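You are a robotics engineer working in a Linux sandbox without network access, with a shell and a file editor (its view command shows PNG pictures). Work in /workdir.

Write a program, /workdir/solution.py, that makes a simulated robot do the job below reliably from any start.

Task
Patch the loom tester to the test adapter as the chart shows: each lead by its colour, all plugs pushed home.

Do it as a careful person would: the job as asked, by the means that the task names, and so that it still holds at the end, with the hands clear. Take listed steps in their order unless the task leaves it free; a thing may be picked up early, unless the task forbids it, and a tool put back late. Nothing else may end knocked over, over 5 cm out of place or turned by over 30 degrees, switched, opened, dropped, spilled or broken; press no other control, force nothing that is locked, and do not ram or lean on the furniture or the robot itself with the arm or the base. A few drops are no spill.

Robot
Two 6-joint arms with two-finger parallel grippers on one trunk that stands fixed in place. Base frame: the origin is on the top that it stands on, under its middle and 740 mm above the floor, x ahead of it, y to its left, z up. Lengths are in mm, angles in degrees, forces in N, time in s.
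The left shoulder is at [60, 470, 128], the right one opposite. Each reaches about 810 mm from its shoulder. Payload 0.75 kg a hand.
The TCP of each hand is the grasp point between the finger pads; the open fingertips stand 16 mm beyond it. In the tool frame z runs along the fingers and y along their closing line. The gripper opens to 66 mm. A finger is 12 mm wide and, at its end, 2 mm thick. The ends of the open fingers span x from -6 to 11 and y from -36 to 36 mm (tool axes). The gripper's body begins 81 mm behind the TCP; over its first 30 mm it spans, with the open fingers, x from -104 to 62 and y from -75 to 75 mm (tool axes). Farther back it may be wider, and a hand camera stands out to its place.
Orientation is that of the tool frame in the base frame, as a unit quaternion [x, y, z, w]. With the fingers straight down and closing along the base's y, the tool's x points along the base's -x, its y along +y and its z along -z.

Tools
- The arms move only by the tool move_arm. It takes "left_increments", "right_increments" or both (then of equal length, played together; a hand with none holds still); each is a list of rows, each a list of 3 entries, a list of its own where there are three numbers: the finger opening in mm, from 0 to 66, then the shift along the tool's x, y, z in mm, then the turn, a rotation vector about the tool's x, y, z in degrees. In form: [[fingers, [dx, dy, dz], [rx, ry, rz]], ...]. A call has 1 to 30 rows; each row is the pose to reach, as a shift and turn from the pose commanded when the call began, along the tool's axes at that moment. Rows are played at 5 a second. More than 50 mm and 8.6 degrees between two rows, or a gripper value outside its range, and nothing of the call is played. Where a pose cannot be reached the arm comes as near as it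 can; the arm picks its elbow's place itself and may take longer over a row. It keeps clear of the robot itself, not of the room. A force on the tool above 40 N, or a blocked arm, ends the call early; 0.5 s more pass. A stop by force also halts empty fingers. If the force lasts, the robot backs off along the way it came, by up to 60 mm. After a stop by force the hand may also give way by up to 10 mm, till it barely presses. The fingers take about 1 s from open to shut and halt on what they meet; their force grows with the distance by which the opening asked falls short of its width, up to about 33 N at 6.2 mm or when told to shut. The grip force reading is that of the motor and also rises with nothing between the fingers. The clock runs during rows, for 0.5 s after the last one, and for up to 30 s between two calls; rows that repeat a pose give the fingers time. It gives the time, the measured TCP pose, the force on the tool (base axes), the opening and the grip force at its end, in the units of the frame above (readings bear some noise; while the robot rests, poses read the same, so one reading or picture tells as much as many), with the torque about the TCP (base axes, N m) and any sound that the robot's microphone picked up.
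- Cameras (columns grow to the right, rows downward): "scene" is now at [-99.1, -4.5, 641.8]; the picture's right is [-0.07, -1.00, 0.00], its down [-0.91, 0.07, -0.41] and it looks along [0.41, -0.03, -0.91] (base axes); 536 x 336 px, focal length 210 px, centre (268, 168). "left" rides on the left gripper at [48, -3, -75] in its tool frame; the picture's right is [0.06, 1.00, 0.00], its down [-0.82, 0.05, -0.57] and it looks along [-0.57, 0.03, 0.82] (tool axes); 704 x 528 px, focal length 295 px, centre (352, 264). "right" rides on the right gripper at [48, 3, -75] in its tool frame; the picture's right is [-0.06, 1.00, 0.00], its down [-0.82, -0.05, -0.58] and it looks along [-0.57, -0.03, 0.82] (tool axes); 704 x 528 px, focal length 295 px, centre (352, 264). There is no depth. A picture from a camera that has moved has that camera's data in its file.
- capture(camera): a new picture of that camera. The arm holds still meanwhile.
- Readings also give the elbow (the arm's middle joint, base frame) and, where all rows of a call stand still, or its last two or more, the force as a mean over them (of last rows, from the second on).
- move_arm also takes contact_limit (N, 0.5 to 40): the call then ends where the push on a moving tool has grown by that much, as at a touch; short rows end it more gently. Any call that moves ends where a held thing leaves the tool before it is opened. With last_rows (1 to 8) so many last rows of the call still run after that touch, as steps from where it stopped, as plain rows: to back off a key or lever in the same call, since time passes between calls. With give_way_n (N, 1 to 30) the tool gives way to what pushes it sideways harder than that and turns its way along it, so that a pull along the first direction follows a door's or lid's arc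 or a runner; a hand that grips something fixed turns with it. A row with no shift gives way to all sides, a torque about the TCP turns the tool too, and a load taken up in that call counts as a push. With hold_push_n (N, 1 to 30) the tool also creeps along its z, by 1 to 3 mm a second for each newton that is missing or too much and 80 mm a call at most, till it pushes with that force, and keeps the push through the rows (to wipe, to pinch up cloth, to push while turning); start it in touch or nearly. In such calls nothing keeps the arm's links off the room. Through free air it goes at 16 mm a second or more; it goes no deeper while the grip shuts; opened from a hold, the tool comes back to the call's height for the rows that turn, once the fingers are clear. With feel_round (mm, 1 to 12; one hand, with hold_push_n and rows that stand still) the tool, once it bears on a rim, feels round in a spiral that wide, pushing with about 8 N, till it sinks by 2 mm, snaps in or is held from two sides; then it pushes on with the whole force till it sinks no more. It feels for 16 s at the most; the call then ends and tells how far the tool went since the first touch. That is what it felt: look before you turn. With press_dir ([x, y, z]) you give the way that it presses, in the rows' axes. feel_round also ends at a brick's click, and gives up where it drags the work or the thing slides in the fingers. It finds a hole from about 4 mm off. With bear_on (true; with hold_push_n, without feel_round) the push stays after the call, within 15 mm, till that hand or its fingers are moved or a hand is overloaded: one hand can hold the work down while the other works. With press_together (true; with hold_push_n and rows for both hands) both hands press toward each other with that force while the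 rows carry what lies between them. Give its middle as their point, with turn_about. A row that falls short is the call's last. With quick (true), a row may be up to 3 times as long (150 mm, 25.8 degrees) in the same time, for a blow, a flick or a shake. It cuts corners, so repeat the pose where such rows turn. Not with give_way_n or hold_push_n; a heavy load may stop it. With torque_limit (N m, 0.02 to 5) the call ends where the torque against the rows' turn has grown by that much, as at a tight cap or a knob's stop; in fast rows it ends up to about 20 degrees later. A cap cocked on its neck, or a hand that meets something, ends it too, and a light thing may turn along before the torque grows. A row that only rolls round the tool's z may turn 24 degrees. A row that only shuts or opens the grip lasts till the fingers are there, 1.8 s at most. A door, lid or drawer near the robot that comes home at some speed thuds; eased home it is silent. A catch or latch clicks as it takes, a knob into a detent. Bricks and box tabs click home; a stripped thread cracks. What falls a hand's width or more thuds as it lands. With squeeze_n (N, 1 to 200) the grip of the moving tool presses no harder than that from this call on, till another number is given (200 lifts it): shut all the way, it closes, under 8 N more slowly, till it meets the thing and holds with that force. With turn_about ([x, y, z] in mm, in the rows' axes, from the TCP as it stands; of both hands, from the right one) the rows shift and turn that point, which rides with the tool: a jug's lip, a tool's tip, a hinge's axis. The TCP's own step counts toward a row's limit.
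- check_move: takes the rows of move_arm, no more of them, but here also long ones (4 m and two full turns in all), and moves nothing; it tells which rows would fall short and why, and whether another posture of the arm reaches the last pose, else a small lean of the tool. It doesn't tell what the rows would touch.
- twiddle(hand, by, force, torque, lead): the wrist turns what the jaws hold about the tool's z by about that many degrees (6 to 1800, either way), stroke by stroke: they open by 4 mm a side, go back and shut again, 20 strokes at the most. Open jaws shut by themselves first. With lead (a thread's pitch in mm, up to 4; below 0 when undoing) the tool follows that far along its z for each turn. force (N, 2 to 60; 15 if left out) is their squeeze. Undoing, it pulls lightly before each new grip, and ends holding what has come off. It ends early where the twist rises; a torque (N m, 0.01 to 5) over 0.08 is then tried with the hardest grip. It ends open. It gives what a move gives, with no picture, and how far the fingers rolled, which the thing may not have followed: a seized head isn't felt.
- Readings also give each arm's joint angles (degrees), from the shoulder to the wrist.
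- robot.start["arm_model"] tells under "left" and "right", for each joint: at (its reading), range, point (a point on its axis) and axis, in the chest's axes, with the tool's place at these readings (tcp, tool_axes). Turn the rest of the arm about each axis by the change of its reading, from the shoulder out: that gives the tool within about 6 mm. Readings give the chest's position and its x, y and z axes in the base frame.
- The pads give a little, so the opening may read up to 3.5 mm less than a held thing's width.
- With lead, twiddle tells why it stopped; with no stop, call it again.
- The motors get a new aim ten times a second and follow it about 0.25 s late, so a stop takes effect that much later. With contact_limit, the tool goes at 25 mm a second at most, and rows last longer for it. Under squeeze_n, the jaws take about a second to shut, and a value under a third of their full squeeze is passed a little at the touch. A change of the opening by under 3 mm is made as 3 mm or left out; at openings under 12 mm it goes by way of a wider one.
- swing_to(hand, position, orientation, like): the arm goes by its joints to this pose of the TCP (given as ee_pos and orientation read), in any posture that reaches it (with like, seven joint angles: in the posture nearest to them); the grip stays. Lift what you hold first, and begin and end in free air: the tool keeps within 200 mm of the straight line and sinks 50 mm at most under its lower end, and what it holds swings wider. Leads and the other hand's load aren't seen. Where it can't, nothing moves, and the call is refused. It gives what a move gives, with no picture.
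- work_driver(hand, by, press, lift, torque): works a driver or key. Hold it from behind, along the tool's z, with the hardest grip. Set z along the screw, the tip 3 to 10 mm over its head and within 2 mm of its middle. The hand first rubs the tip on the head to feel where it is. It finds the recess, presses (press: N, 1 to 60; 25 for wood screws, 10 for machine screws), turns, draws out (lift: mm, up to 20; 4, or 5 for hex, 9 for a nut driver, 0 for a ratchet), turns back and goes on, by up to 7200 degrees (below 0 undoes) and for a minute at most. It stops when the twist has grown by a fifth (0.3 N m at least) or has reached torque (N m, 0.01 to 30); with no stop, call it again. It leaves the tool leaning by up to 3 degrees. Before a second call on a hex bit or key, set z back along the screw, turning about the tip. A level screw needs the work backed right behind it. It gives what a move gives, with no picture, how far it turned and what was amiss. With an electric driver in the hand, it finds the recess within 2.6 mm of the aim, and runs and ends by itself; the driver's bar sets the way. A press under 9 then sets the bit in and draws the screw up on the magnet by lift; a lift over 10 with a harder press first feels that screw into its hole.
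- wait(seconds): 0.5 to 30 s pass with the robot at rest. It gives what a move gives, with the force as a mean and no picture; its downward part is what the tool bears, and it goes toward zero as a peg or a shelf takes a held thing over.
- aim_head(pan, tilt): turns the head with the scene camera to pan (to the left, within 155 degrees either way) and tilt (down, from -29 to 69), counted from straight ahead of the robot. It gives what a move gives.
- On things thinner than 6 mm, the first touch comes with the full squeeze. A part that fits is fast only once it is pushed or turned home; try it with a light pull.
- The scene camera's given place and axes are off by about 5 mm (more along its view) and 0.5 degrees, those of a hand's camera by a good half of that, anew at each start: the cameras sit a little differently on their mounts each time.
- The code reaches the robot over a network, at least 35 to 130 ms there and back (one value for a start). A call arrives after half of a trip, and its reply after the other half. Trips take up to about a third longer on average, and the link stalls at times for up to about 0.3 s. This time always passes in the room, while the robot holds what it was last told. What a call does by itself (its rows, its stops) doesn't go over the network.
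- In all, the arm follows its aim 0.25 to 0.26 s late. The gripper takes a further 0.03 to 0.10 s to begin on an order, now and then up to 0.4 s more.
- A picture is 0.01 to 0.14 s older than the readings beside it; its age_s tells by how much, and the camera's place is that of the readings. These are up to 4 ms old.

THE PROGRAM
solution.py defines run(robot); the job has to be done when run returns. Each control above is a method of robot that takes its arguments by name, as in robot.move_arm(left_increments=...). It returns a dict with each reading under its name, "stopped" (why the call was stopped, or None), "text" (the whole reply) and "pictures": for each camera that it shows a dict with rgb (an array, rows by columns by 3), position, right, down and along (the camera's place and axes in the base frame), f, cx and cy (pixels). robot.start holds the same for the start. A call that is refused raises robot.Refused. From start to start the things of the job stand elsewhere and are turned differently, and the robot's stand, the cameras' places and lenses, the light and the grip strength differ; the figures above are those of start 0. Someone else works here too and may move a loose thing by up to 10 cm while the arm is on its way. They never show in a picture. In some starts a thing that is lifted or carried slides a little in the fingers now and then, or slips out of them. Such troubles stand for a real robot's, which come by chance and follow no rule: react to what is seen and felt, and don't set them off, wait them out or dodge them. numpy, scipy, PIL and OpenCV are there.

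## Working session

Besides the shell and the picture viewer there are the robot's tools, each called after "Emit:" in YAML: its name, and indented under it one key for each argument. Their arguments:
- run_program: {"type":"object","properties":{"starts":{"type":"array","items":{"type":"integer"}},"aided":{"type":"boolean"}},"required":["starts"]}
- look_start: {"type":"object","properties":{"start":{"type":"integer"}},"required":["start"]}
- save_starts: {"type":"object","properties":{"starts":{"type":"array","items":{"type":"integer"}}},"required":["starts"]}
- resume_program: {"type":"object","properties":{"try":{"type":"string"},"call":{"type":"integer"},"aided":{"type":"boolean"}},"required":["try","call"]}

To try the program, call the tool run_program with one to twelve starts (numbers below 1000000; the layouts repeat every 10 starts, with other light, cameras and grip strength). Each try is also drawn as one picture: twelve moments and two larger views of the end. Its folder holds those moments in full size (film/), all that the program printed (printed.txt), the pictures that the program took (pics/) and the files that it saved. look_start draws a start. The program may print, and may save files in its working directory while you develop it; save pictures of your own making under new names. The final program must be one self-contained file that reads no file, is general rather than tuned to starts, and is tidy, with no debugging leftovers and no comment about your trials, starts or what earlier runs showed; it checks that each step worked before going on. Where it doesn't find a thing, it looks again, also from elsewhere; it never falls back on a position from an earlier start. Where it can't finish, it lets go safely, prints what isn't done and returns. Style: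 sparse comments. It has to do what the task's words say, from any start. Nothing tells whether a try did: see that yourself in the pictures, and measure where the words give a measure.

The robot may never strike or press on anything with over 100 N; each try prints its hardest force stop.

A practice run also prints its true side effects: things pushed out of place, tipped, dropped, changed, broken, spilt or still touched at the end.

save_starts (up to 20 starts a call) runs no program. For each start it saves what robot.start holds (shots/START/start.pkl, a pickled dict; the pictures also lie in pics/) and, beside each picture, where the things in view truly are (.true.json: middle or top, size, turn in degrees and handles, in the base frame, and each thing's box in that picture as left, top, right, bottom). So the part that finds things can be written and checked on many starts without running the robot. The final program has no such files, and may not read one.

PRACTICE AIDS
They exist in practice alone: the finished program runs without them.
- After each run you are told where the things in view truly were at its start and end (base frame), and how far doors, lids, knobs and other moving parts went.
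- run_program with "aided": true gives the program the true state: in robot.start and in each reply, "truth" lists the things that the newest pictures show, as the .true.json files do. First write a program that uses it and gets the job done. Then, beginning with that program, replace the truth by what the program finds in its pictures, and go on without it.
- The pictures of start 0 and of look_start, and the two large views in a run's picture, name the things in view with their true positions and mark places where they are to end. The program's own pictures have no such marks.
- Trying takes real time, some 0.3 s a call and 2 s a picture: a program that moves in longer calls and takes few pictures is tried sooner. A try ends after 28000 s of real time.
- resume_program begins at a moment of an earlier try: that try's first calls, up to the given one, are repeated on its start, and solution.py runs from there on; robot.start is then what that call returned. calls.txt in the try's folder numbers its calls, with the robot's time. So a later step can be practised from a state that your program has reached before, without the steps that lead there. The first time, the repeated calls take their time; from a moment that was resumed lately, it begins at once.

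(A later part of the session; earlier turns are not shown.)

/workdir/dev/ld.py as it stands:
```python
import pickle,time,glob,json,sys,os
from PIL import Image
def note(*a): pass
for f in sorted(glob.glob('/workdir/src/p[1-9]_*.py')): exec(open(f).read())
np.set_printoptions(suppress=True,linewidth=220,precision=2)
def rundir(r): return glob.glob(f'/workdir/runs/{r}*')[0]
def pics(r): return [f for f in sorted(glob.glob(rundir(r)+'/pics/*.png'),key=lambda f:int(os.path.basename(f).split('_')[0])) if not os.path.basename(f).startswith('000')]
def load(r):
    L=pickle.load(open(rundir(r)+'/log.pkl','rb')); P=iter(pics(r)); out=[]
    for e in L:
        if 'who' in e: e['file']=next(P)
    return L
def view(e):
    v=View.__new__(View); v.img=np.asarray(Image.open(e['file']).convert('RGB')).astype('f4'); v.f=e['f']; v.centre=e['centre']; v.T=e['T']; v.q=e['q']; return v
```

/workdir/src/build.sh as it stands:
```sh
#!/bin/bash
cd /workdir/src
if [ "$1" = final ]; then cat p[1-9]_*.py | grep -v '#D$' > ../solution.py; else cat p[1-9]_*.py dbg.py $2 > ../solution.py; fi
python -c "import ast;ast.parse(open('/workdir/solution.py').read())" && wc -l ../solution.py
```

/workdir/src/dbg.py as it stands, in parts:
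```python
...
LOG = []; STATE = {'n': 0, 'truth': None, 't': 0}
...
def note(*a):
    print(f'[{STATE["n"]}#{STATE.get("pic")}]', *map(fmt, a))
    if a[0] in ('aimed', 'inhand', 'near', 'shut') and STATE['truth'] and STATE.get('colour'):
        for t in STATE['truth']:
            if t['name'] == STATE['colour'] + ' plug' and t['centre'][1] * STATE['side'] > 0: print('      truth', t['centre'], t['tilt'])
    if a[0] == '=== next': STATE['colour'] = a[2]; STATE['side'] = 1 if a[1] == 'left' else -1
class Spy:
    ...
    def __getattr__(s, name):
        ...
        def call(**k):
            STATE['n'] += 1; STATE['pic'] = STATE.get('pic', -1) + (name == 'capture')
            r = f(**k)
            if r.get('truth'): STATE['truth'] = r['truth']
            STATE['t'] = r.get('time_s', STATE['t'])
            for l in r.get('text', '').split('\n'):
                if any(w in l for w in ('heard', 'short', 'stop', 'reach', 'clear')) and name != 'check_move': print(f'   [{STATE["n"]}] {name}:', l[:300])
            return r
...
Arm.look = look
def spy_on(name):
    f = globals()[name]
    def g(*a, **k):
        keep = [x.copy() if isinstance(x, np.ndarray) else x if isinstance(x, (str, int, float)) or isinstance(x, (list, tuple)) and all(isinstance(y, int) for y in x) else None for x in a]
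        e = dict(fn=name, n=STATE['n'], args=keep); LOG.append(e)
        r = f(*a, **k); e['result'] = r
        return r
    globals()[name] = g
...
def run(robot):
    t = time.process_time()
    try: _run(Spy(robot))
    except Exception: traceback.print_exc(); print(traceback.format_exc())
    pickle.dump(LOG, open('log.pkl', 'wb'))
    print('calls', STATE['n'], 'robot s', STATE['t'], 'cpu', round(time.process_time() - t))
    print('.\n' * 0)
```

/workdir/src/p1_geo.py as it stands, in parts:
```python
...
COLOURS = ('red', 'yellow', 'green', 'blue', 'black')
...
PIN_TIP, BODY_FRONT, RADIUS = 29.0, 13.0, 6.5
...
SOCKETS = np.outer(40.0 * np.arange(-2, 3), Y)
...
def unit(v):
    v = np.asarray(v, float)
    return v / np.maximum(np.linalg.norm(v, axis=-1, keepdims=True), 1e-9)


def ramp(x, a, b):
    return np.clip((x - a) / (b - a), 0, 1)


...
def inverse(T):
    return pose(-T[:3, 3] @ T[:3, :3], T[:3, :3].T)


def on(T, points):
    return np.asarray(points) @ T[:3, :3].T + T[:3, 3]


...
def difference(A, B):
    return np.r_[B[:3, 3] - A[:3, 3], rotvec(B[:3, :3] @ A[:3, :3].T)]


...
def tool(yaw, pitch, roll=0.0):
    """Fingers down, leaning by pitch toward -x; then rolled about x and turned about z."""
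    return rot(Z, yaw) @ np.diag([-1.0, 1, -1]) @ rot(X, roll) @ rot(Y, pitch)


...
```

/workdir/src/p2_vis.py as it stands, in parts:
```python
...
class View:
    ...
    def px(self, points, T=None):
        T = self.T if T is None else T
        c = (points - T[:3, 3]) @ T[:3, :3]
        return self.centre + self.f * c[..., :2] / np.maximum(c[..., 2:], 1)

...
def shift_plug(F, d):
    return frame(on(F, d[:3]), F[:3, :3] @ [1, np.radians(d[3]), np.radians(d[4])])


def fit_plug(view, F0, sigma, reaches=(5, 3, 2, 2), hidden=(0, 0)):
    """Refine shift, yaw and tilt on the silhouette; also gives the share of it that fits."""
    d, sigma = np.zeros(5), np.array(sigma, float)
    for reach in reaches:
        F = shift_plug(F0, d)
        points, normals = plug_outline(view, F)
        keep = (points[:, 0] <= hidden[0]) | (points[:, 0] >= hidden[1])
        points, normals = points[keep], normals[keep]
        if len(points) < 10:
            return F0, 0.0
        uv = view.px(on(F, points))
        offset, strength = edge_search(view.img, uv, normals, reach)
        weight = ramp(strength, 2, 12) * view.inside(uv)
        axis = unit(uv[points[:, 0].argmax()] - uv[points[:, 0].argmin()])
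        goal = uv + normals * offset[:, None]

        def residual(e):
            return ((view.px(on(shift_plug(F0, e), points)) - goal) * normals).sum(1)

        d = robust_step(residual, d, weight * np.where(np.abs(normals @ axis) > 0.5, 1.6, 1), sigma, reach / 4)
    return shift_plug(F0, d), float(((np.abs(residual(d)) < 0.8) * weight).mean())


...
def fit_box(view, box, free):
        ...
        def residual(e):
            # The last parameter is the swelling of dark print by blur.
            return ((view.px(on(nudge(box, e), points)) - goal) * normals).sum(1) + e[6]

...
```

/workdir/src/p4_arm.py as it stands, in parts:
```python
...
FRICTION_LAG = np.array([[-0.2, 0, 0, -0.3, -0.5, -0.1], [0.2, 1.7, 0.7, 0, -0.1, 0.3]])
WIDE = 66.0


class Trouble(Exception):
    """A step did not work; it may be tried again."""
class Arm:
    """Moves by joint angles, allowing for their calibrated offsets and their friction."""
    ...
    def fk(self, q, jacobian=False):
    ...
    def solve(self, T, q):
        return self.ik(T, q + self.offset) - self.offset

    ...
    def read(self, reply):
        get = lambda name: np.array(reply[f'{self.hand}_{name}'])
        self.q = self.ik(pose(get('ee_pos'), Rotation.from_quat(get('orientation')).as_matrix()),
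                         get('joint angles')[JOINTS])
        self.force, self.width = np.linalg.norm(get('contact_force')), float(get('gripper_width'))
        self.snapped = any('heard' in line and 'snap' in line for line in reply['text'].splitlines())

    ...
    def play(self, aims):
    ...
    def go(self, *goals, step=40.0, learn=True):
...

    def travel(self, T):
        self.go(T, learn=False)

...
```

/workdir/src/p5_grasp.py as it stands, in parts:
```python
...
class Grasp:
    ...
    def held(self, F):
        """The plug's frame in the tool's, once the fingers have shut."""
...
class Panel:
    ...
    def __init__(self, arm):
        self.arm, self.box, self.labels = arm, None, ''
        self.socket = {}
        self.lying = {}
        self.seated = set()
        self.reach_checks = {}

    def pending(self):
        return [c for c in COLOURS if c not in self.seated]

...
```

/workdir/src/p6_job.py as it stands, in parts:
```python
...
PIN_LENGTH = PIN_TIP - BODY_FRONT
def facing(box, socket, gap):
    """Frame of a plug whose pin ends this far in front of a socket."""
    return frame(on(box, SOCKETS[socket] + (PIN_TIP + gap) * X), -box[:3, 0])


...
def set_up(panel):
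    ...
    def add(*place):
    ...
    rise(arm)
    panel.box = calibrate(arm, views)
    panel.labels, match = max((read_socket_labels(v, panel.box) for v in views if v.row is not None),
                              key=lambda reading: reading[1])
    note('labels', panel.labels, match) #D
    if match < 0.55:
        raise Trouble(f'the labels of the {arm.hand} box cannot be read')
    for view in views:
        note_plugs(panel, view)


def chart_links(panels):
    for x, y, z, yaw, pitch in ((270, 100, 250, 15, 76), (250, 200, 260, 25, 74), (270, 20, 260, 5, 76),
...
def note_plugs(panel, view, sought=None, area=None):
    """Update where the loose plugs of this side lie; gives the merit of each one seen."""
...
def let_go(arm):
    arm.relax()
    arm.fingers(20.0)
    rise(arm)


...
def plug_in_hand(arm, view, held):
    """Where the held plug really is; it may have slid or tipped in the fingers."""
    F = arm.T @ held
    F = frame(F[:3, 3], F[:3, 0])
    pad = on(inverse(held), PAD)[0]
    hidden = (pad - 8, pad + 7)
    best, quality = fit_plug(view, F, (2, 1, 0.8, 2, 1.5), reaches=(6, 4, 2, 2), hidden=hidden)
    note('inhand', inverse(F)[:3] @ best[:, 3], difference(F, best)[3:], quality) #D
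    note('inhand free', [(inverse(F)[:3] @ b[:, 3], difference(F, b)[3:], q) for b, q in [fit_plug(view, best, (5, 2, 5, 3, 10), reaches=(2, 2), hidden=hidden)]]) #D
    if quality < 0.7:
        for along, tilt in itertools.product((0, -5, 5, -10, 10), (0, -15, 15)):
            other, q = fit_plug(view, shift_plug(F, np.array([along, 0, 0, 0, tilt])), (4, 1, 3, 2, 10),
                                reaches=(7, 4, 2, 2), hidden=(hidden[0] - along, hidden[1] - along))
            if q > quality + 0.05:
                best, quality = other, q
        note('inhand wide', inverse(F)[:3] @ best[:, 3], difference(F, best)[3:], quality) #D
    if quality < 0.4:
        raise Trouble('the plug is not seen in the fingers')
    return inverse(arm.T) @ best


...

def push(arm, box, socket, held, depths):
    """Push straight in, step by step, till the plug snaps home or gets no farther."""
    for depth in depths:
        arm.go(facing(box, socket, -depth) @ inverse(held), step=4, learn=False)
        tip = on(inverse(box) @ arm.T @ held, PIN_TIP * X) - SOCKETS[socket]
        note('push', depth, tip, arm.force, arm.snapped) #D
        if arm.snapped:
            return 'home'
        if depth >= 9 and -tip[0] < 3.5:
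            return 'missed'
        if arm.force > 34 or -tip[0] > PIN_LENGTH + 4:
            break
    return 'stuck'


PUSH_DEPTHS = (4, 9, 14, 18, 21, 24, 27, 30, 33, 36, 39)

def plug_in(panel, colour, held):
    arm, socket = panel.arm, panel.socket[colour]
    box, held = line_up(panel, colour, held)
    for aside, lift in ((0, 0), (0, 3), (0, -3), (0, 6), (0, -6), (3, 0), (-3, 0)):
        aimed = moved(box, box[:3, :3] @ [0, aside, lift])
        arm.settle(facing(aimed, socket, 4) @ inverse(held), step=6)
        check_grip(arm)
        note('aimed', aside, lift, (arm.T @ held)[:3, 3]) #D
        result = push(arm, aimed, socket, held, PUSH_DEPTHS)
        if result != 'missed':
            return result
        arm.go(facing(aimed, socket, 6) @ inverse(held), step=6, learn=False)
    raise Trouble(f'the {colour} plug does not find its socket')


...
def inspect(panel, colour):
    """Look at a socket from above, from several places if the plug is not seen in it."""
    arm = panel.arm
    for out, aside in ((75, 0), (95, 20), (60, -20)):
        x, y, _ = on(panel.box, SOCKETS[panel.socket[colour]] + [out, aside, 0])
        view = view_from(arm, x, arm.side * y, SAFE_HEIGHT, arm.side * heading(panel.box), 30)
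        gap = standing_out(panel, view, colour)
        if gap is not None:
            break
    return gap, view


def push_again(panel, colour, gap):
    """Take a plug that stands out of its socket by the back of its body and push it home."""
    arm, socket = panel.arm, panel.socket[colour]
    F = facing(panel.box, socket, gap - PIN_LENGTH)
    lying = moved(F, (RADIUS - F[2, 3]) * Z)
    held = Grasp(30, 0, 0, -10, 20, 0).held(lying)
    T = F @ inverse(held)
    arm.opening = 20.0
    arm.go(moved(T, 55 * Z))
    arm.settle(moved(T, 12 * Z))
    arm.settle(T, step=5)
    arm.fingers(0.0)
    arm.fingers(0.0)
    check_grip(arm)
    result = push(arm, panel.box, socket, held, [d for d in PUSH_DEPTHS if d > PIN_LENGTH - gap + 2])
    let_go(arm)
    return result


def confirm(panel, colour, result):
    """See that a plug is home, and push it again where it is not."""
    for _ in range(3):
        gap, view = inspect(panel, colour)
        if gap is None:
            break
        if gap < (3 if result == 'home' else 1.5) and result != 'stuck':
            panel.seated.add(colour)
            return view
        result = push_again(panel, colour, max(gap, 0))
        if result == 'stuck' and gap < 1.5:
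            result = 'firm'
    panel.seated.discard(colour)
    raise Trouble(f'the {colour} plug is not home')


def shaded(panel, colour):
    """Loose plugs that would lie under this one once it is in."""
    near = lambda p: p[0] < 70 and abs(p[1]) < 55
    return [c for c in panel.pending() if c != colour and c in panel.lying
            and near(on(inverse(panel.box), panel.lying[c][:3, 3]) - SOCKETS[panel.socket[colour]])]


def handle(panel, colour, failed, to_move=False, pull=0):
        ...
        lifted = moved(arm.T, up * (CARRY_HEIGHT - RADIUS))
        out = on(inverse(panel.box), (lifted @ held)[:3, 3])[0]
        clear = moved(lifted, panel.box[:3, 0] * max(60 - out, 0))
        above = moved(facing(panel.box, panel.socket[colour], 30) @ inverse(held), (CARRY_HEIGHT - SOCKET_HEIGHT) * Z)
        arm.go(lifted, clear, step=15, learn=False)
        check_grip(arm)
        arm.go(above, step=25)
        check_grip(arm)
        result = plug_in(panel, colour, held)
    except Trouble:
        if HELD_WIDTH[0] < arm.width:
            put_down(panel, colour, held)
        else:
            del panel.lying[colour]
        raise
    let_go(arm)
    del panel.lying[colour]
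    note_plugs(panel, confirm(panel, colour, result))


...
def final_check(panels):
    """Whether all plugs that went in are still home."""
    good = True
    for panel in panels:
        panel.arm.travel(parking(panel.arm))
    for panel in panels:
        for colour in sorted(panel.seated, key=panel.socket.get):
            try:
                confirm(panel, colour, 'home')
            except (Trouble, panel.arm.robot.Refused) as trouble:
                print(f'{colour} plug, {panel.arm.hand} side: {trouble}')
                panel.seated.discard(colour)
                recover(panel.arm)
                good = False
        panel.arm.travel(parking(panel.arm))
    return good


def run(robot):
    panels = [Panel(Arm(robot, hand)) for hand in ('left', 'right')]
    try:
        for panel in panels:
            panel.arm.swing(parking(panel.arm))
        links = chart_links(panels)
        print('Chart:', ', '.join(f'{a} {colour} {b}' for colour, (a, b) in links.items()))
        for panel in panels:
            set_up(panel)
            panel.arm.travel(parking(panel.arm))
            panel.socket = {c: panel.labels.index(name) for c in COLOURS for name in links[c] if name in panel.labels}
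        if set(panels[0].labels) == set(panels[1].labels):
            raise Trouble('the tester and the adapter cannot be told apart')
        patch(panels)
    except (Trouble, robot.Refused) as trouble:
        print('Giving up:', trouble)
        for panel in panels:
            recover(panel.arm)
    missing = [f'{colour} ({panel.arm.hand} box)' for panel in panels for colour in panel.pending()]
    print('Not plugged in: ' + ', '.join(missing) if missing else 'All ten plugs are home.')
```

```bash
cd /workdir/dev; python - <<'E'
exec(open('/workdir/dev/ld.py').read())
class R: start=pickle.load(open('/workdir/shots/0/start.pkl','rb'))
a=Arm(R,'left'); E=[];Tq=[]
for run in ('007','008'):
    _,log=pickle.load(open(f'../runs/{run}_start0/log.pkl','rb'))
    for cmd,q,r in log:
        T,J=a.fk(q,True); W=np.r_[np.array(r['left_contact_force'])/1000*180/np.pi,r['left_torque']]
        E.append(q-cmd); Tq.append(J.T@W)
print([k for k in r if 'left' in k])
E=np.array(E);Tq=np.array(Tq)
for j in range(6):
    A=np.c_[E[:,j],np.ones(len(E))]; x=np.linalg.lstsq(A,Tq[:,j],rcond=None)[0]; print(j,x,'Nm/rad',x[0]*57.3,'res',np.std(A@x-Tq[:,j]).round(3),'spread',np.std(Tq[:,j]).round(3))
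print(np.c_[E,Tq][20:42])
print(R.start['text'])
E
```

```text
['left_ee_pos', 'left_orientation', 'left_contact_force', 'left_torque', 'left_gripper_width', 'left_gripper_force', 'left_joint angles', 'left_elbow', "left joints allow a turn about the tool's z of"]
0 [ 2.8  -0.24] Nm/rad 160.61137677097366 res 0.651 spread 1.833
1 [ 0.89 -1.26] Nm/rad 50.99901857260928 res 1.322 spread 1.499
2 [ 6.87 -2.19] Nm/rad 393.5684787594254 res 1.322 spread 3.45
3 [1.09 0.06] Nm/rad 62.315991810190724 res 0.333 spread 0.678
4 [ 1.65 -1.13] Nm/rad 94.37472663528996 res 1.827 spread 1.979
5 [ 0.08 -0.01] Nm/rad 4.789608977915712 res 0.04 spread 0.046
[[-0.77  1.48 -0.28 -0.51 -0.3  -0.06 -2.09  0.27 -5.16 -0.3  -3.45  0.04]
 [-0.46  1.59 -0.36 -0.53 -0.16  0.04 -1.8   0.33 -5.11 -0.27 -3.42 -0.04]
 [-0.78  1.49 -0.41 -0.63 -0.25 -0.08 -2.52  0.08 -5.39 -0.57 -3.45  0.03]
 [-1.06  1.36 -0.42 -0.91 -0.53 -0.22 -3.02 -0.58 -6.18 -0.87 -3.48 -0.02]
 [-1.1   1.42 -0.52 -0.96 -0.49 -0.22 -3.17 -0.82 -6.83 -0.9  -3.7  -0.05]
 [-1.17  1.28 -0.5  -1.1  -0.58 -0.32 -3.99 -1.23 -7.01 -1.28 -3.43 -0.07]
 [-1.66  1.33 -0.69 -1.32 -0.63 -0.66 -4.67 -0.67 -7.09 -1.64 -4.05 -0.04]
 [-1.92  1.09 -0.71 -1.73 -1.01 -0.46 -5.71 -0.93 -8.7  -2.09 -5.01 -0.02]
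 [-2.32  1.08 -0.82 -1.99 -1.19 -0.72 -6.26 -1.52 -8.95 -2.45 -4.83  0.02]
 [-2.36  1.27 -1.15 -2.49 -1.12 -0.55 -6.91 -1.09 -9.15 -3.08 -5.55  0.03]
 [-2.46  1.14 -1.09 -2.64 -1.27 -0.56 -6.58 -1.57 -9.7  -3.06 -5.5  -0.12]
 [-2.04  0.98 -0.87 -1.11 -2.08 -1.02 -4.99 -0.38 -8.84 -1.7  -5.89 -0.13]
 [ 0.29  1.7   0.48  0.13 -0.31 -0.37  0.08  1.65  1.19 -0.27 -1.1  -0.04]
 [ 0.02  2.23 -0.06  0.13  0.17  0.03  0.81  0.79 -3.02 -0.14 -2.19  0.04]
 [-0.06  0.03 -0.34 -0.1   0.58 -0.37  0.42 -1.61 -1.36 -0.03  0.32 -0.03]
 [-0.06  0.03 -0.2   0.01  0.47 -0.42  0.11 -1.59 -1.3  -0.43  0.36 -0.02]
 [-0.11  0.07  0.04  0.16  0.09 -0.26 -0.09 -1.67 -1.47 -0.45  0.26 -0.03]
 [-0.22  0.23  0.54  0.16  0.12 -0.09 -0.68  0.38  3.19  0.3   2.2   0.03]
 [ 0.07  0.86 -0.4   0.07  0.74 -0.21  1.   -3.5  -4.2  -0.45 -0.51  0.05]
 [ 0.3  -0.47 -0.22 -0.03  0.66  0.49  1.61 -7.36 -5.85 -0.2   0.67  0.15]
 [ 0.27 -0.52 -0.17 -0.24  0.47 -0.1   1.1  -5.98 -3.38 -0.37  1.29 -0.  ]
 [ 0.    2.49  0.32 -0.1  -0.01  0.22  0.03  2.51  0.94  0.29 -1.24  0.06]]
time_s: 0.0
left_ee_pos: [347.7, 70.2, 251.6]
left_orientation: [0.0, 1.0, 0.006, -0.003]
left_contact_force: [0.1, -0.4, -0.2]
left_torque: [0.0, 0.02, 0.01]
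left_gripper_width: 66.1
left_gripper_force: 0.0
left_joint angles: [54.3, 33.2, 0.0, 36.4, -0.1, 111.2, 54.2]
left_elbow: [184.9, 296.0, 347.1]
right_ee_pos: [318.2, -155.7, 252.8]
right_orientation: [-0.001, 1.0, -0.004, -0.004]
right_contact_force: [0.7, -0.1, 1.1]
right_torque: [0.01, 0.03, -0.02]
right_gripper_width: 66.1
right_gripper_force: 0.1
right_joint angles: [50.6, 10.2, 0.0, 72.2, 0.1, 98.3, 50.5]
right_elbow: [130.9, -383.7, 413.0]
chest position: [0.2, -0.0, 128.0]
chest axes: [[1.0, 0.0, 0.0], [0.0, 1.0, 0.0], [0.0, 0.0, 1.0]]
head pan, tilt: [-4.2, 65.9]
```

```bash
cd /workdir/src; cat > ed.py <<'E'
def sub(f,a,b,n=1):
    s=open(f).read(); assert a in s,(f,a); open(f,'w').write(s.replace(a,b) if n==0 else s.replace(a,b,n))
def cut(f,a,b,new):
    s=open(f).read(); i=s.index(a); j=s.index(b,i) if b else len(s); open(f,'w').write(s[:i]+new+s[j:])
E
python - <<'E'
from ed import *
f='p4_arm.py'
sub(f,"WIDE = 66.0\n","STIFFNESS = np.array([140.0, 250, 300, 85, 70, 15])  # N m per radian\nWIDE = 66.0\n")
sub(f,'''    def travel(self, T):''','''    def press(self, T, point, force):
        """Hold the pose T while the soft joints exert this force at a point of the tool."""
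        q = self.solve(T, self.q)
        J = self.fk(q + self.offset, True)[1]
        torque = (np.degrees(force @ J[:3]) + np.cross(T[:3, :3] @ point, force) @ J[3:]) / 1000
        way = ramp(np.linalg.solve(J, np.r_[unit(force), 0, 0, 0]), -0.02, 0.02)
        aim = q + np.degrees(torque / STIFFNESS) - way * self.lag[0] - (1 - way) * self.lag[1]
        self.play([*np.linspace(self.aim, aim, 3)[1:], aim, aim])

    def travel(self, T):''')
f='p2_vis.py'
sub(f,"d, sigma = np.zeros(5), np.array(sigma, float)","d, sigma = np.zeros(6), np.r_[sigma, 0.3]")
sub(f,'''            return ((view.px(on(shift_plug(F0, e), points)) - goal) * normals).sum(1)
''','''            # The last parameter is the swelling of the outline by blur.
            return ((view.px(on(shift_plug(F0, e), points)) - goal) * normals).sum(1) + e[5]
''')
sub(f,"            # The last parameter is the swelling of dark print by blur.\n","")
f='p6_job.py'
sub(f,"(2, 1, 0.8, 2, 1.5), reaches=(6, 4, 2, 2)","(2, 1, 0.1, 2, 0.3), reaches=(6, 4, 2, 2)")
sub(f,"if quality < 0.7:\n        for along","if quality < 0.6:\n        for along")
sub(f,"if q > quality + 0.05:","if q > quality + 0.1:")
cut(f,"def push(arm","def plug_in(",'''def pin_place(arm, box, socket, held):
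    """The pin's tip from the mouth of the socket; x is below zero inside it."""
    return on(inverse(box) @ arm.T @ held, PIN_TIP * X) - SOCKETS[socket]


def enter(arm, box, socket, held):
    """Slide the pin in gently; whether it found the hole."""
    for depth in (5, 9, 13):
        arm.go(facing(box, socket, -depth) @ inverse(held), step=4, learn=False)
        tip = pin_place(arm, box, socket, held)
        note('enter', depth, tip, arm.force) #D
        if arm.snapped or tip[0] < -4.5:
            return True
        if depth >= 9 and tip[0] > -3:
            break
    return False


def push(arm, box, socket, held):
    """Push along the pin with growing force; whether the plug snapped home."""
    for force in (6, 10, 13, 16, 18, 20, 22, 24, 26, 28, 30, 32):
        if arm.snapped:
            break
        tip = pin_place(arm, box, socket, held)
        if arm.force > 37 or tip[0] < -PIN_LENGTH - 4:
            break
        goal = facing(box, socket, tip[0] - 1) @ inverse(held)
        arm.press(goal, held[:3, 3], -force * box[:3, 0])
        note('push', force, pin_place(arm, box, socket, held), difference(goal, arm.T)[3:], STATE['F'][arm.hand], arm.snapped) #D
    return arm.snapped


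''')
cut(f,"        result = push(arm, aimed","        arm.go(facing(aimed, socket, 6)",'''        if enter(arm, aimed, socket, held):
            return push(arm, box, socket, held)
''')
sub(f,"result = push(arm, panel.box, socket, held, [d for d in PUSH_DEPTHS if d > PIN_LENGTH - gap + 2])\n    let_go(arm)\n    return result","snapped = push(arm, panel.box, socket, held)\n    let_go(arm)\n    return snapped")
cut(f,"def confirm(","def shaded(",'''def confirm(panel, colour, snapped):
    """See that a plug is home, and push it again where it is not."""
    panel.seated.add(colour)
    panel.home.discard(colour)
    for pushes in range(4):
        gap = inspect(panel, colour)
        if gap is None:
            panel.seated.remove(colour)
            raise Trouble('it is not in its socket')
        if gap < (2.5 if snapped else 1.0) and (snapped or pushes):
            panel.home.add(colour)
            return
        if pushes < 3:
            snapped = push_again(panel, colour, max(gap, 0))
    raise Trouble('it does not go home')


''')
sub(f,'''            break
    return gap, view
''','''            break
    note_plugs(panel, view)
    return gap
''')
sub(f,"result = plug_in(panel, colour, held)","snapped = plug_in(panel, colour, held)")
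sub(f,"note_plugs(panel, confirm(panel, colour, result))","confirm(panel, colour, snapped)")
sub(f,"confirm(panel, colour, 'home')","confirm(panel, colour, colour in panel.home)")
sub(f,"                panel.seated.discard(colour)\n","")
sub(f,"for panel in panels for colour in panel.pending()]","for panel in panels for colour in COLOURS\n               if colour not in panel.home]")
sub('p5_grasp.py',"        self.seated = set()\n","        self.seated, self.home = set(), set()\n")
f='dbg.py'
sub(f,"            STATE['t'] =","            if 'left_contact_force' in r: STATE['F'] = {h: np.array(r[h + '_contact_force']) for h in ('left', 'right')}\n            STATE['t'] =")
sub(f,"def spy_on(","""_press = Arm.press
def press(self, T, point, force):
    _press(self, T, point, force)
    LOG.append(dict(fn='press', n=STATE['n'], hand=self.hand, T=T, point=point, force=force, aim=self.aim.copy(), q=self.q.copy(), off=self.offset, F=STATE['F'][self.hand], snap=self.snapped, J=self.fk(self.q + self.offset, True)[1]))
Arm.press = press
def spy_on(""")
sub(f,"    print('.\\n' * 0)\n","    print(' ' * 2600)\n")
E
./build.sh
```

```text
1411 ../solution.py
```

Emit:
run_program:
  starts: [0,1,2,4]
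  aided: true

```text
start 0: the program ran to its end; ended at 441 s after 353 calls; force stops 2, the hardest at 42 N; side effects: lt red lead b is still touched; lt black lead is still touched; picture: runs/012_start0/film.png
truly, at the start (base frame, mm): red patch lead middle [161.0, -136.0, 2.0]; red plug middle [208.0, -428.0, 7.0], turned 179.0 degrees; yellow patch lead middle [137.0, -54.0, 3.0]; yellow plug middle [129.0, -352.0, 6.0], turned -2.0 degrees; yellow plug middle [148.0, 245.0, 6.0], turned 178.0 degrees; green patch lead middle [187.0, -85.0, 4.0]; green plug middle [161.0, -382.0, 6.0], turned -9.0 degrees; green plug middle [207.0, 213.0, 7.0], turned 161.0 degrees; blue patch lead middle [313.0, -60.0, 2.0]; blue plug middle [320.0, -359.0, 7.0], turned 0.0 degrees; blue plug middle [306.0, 239.0, 7.0], turned -178.0 degrees; black patch lead middle [206.0, 58.0, 2.0]; black plug middle [248.0, -238.0, 7.0], turned -170.0 degrees; black plug middle [163.0, 354.0, 7.0], turned 8.0 degrees
truly, at the end (base frame, mm): red patch lead middle [192.0, -28.0, 4.0]; red plug middle [183.0, -286.0, 7.0], turned 37.0 degrees; red plug middle [284.0, 240.0, 6.0], turned 152.0 degrees; yellow patch lead middle [218.0, 11.0, 18.0]; yellow plug middle [123.0, -220.0, 45.0], turned -99.0 degrees; yellow plug middle [123.0, 220.0, 45.0], turned -89.0 degrees; green patch lead middle [252.0, -21.0, 5.0]; green plug middle [214.0, -50.0, 17.0], turned -116.0 degrees; green plug middle [263.0, 237.0, 7.0], turned 165.0 degrees; blue patch lead middle [313.0, -60.0, 2.0]; blue plug middle [320.0, -359.0, 7.0], turned 1.0 degrees; blue plug middle [306.0, 239.0, 7.0], turned -179.0 degrees; black patch lead middle [229.0, 81.0, 17.0]; black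 plug middle [123.0, -100.0, 45.0], turned 91.0 degrees; black plug middle [123.0, 180.0, 45.0], turned -86.0 degrees

start 1: the program ran to its end; ended at 1079 s after 863 calls; force stops 12, the hardest at 40 N; side effects: none; picture: runs/012_start1/film.png
truly, at the start (base frame, mm): red patch lead middle [277.0, -59.0, 2.0]; red plug middle [291.0, -358.0, 7.0], turned 2.0 degrees; red plug middle [263.0, 239.0, 7.0], turned -175.0 degrees; yellow patch lead middle [150.0, 48.0, 3.0]; yellow plug middle [173.0, 346.0, 6.0], turned 175.0 degrees; green patch lead middle [206.0, -142.0, 3.0]; green plug middle [199.0, -441.0, 6.0], turned 179.0 degrees; green plug middle [246.0, 152.0, 6.0], turned -18.0 degrees; blue patch lead middle [315.0, 87.0, 2.0]; blue plug middle [314.0, -212.0, 7.0], turned -1.0 degrees; blue plug middle [315.0, 386.0, 7.0], turned -180.0 degrees; black patch lead middle [186.0, -22.0, 2.0]; black plug middle [159.0, -320.0, 7.0], turned -25.0 degrees; black plug middle [214.0, 275.0, 7.0], turned -7.0 degrees
truly, at the end (base frame, mm): red patch lead middle [244.0, -56.0, 20.0]; red plug middle [123.0, -260.0, 45.0], turned 92.0 degrees; red plug middle [127.0, 140.0, 46.0], turned 101.0 degrees; yellow patch lead middle [222.0, 1.0, 16.0]; yellow plug middle [123.0, -220.0, 45.0], turned -90.0 degrees; yellow plug middle [123.0, 220.0, 45.0], turned -90.0 degrees; green patch lead middle [256.0, -37.0, 19.0]; green plug middle [124.0, -180.0, 45.0], turned -93.0 degrees; green plug middle [123.0, 100.0, 45.0], turned 90.0 degrees; blue patch lead middle [244.0, 61.0, 23.0]; blue plug middle [124.0, -140.0, 45.0], turned -91.0 degrees; blue plug middle [127.0, 260.0, 46.0], turned 100.0 degrees; black patch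 lead middle [265.0, 28.0, 15.0]; black plug middle [124.0, -100.0, 45.0], turned -91.0 degrees; black plug middle [124.0, 180.0, 45.0], turned 88.0 degrees

start 2: the program ran to its end; ended at 665 s after 479 calls; force stops 1, the hardest at 40 N; side effects: none; picture: runs/012_start2/film.png
truly, at the start (base frame, mm): red patch lead middle [244.0, -39.0, 2.0]; red plug middle [243.0, -338.0, 7.0], turned 0.0 degrees; red plug middle [246.0, 260.0, 7.0], turned -178.0 degrees; yellow patch lead middle [124.0, 44.0, 3.0]; yellow plug middle [112.0, 343.0, 6.0], turned -178.0 degrees; green patch lead middle [194.0, -46.0, 2.0]; green plug middle [197.0, -345.0, 7.0], turned -4.0 degrees; green plug middle [192.0, 253.0, 7.0], turned 0.0 degrees; blue patch lead middle [309.0, 28.0, 2.0]; blue plug middle [310.0, -271.0, 7.0], turned -1.0 degrees; blue plug middle [309.0, 327.0, 7.0], turned -180.0 degrees; black patch lead middle [288.0, -73.0, 2.0]; black plug middle [293.0, -372.0, 7.0], turned -177.0 degrees; black plug middle [282.0, 226.0, 7.0], turned 1.0 degrees
truly, at the end (base frame, mm): red patch lead middle [241.0, -58.0, 17.0]; red plug middle [124.0, -260.0, 45.0], turned 92.0 degrees; red plug middle [123.0, 140.0, 45.0], turned 86.0 degrees; yellow patch lead middle [223.0, 0.0, 18.0]; yellow plug middle [123.0, -220.0, 45.0], turned -90.0 degrees; yellow plug middle [123.0, 220.0, 45.0], turned -90.0 degrees; green patch lead middle [261.0, -26.0, 18.0]; green plug middle [124.0, -180.0, 45.0], turned 91.0 degrees; green plug middle [123.0, 100.0, 45.0], turned -89.0 degrees; blue patch lead middle [243.0, 59.0, 24.0]; blue plug middle [123.0, -140.0, 45.0], turned -91.0 degrees; blue plug middle [123.0, 260.0, 45.0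], turned -95.0 degrees; black patch lead middle [261.0, 14.0, 17.0]; black plug middle [123.0, -100.0, 45.0], turned -95.0 degrees; black plug middle [124.0, 180.0, 45.0], turned 88.0 degrees

start 4: the program ran to its end; ended at 134 s after 84 calls; force stops 0; side effects: lt yellow lead a is still touched; picture: runs/012_start4/film.png
truly, at the start (base frame, mm): red patch lead middle [248.0, -151.0, 2.0]; red plug middle [225.0, -449.0, 7.0], turned -4.0 degrees; red plug middle [271.0, 148.0, 7.0], turned -7.0 degrees; yellow patch lead middle [158.0, 70.0, 3.0]; yellow plug middle [159.0, -228.0, 6.0], turned 0.0 degrees; yellow plug middle [153.0, 369.0, 6.0], turned -178.0 degrees; green patch lead middle [185.0, -55.0, 4.0]; green plug middle [174.0, -350.0, 6.0], turned -177.0 degrees; green plug middle [206.0, 240.0, 6.0], turned 3.0 degrees; blue patch lead middle [311.0, 67.0, 2.0]; blue plug middle [308.0, -232.0, 7.0], turned -2.0 degrees; blue plug middle [315.0, 366.0, 7.0], turned 179.0 degrees; black patch lead middle [188.0, -62.0, 4.0]; black plug middle [223.0, -359.0, 6.0], turned -175.0 degrees; black plug middle [138.0, 232.0, 6.0], turned 9.0 degrees
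truly, at the end (base frame, mm): red patch lead middle [248.0, -151.0, 2.0]; red plug middle [271.0, 148.0, 7.0], turned -4.0 degrees; yellow patch lead middle [184.0, 68.0, 4.0]; yellow plug middle [159.0, -226.0, 6.0], turned 0.0 degrees; yellow plug middle [155.0, 361.0, 7.0], turned -171.0 degrees; green patch lead middle [188.0, -54.0, 3.0]; green plug middle [173.0, -351.0, 7.0], turned -177.0 degrees; green plug middle [205.0, 243.0, 7.0], turned 4.0 degrees; blue patch lead middle [311.0, 67.0, 2.0]; blue plug middle [308.0, -232.0, 7.0], turned -2.0 degrees; blue plug middle [315.0, 366.0, 7.0], turned 179.0 degrees; black patch lead middle [200.0, -52.0, 10.0]; black plug middle [222.0, -346.0, 7.0], turned -175.0 degrees; black plug middle [123.0, 180.0, 45.0], turned -91.0 degrees
```

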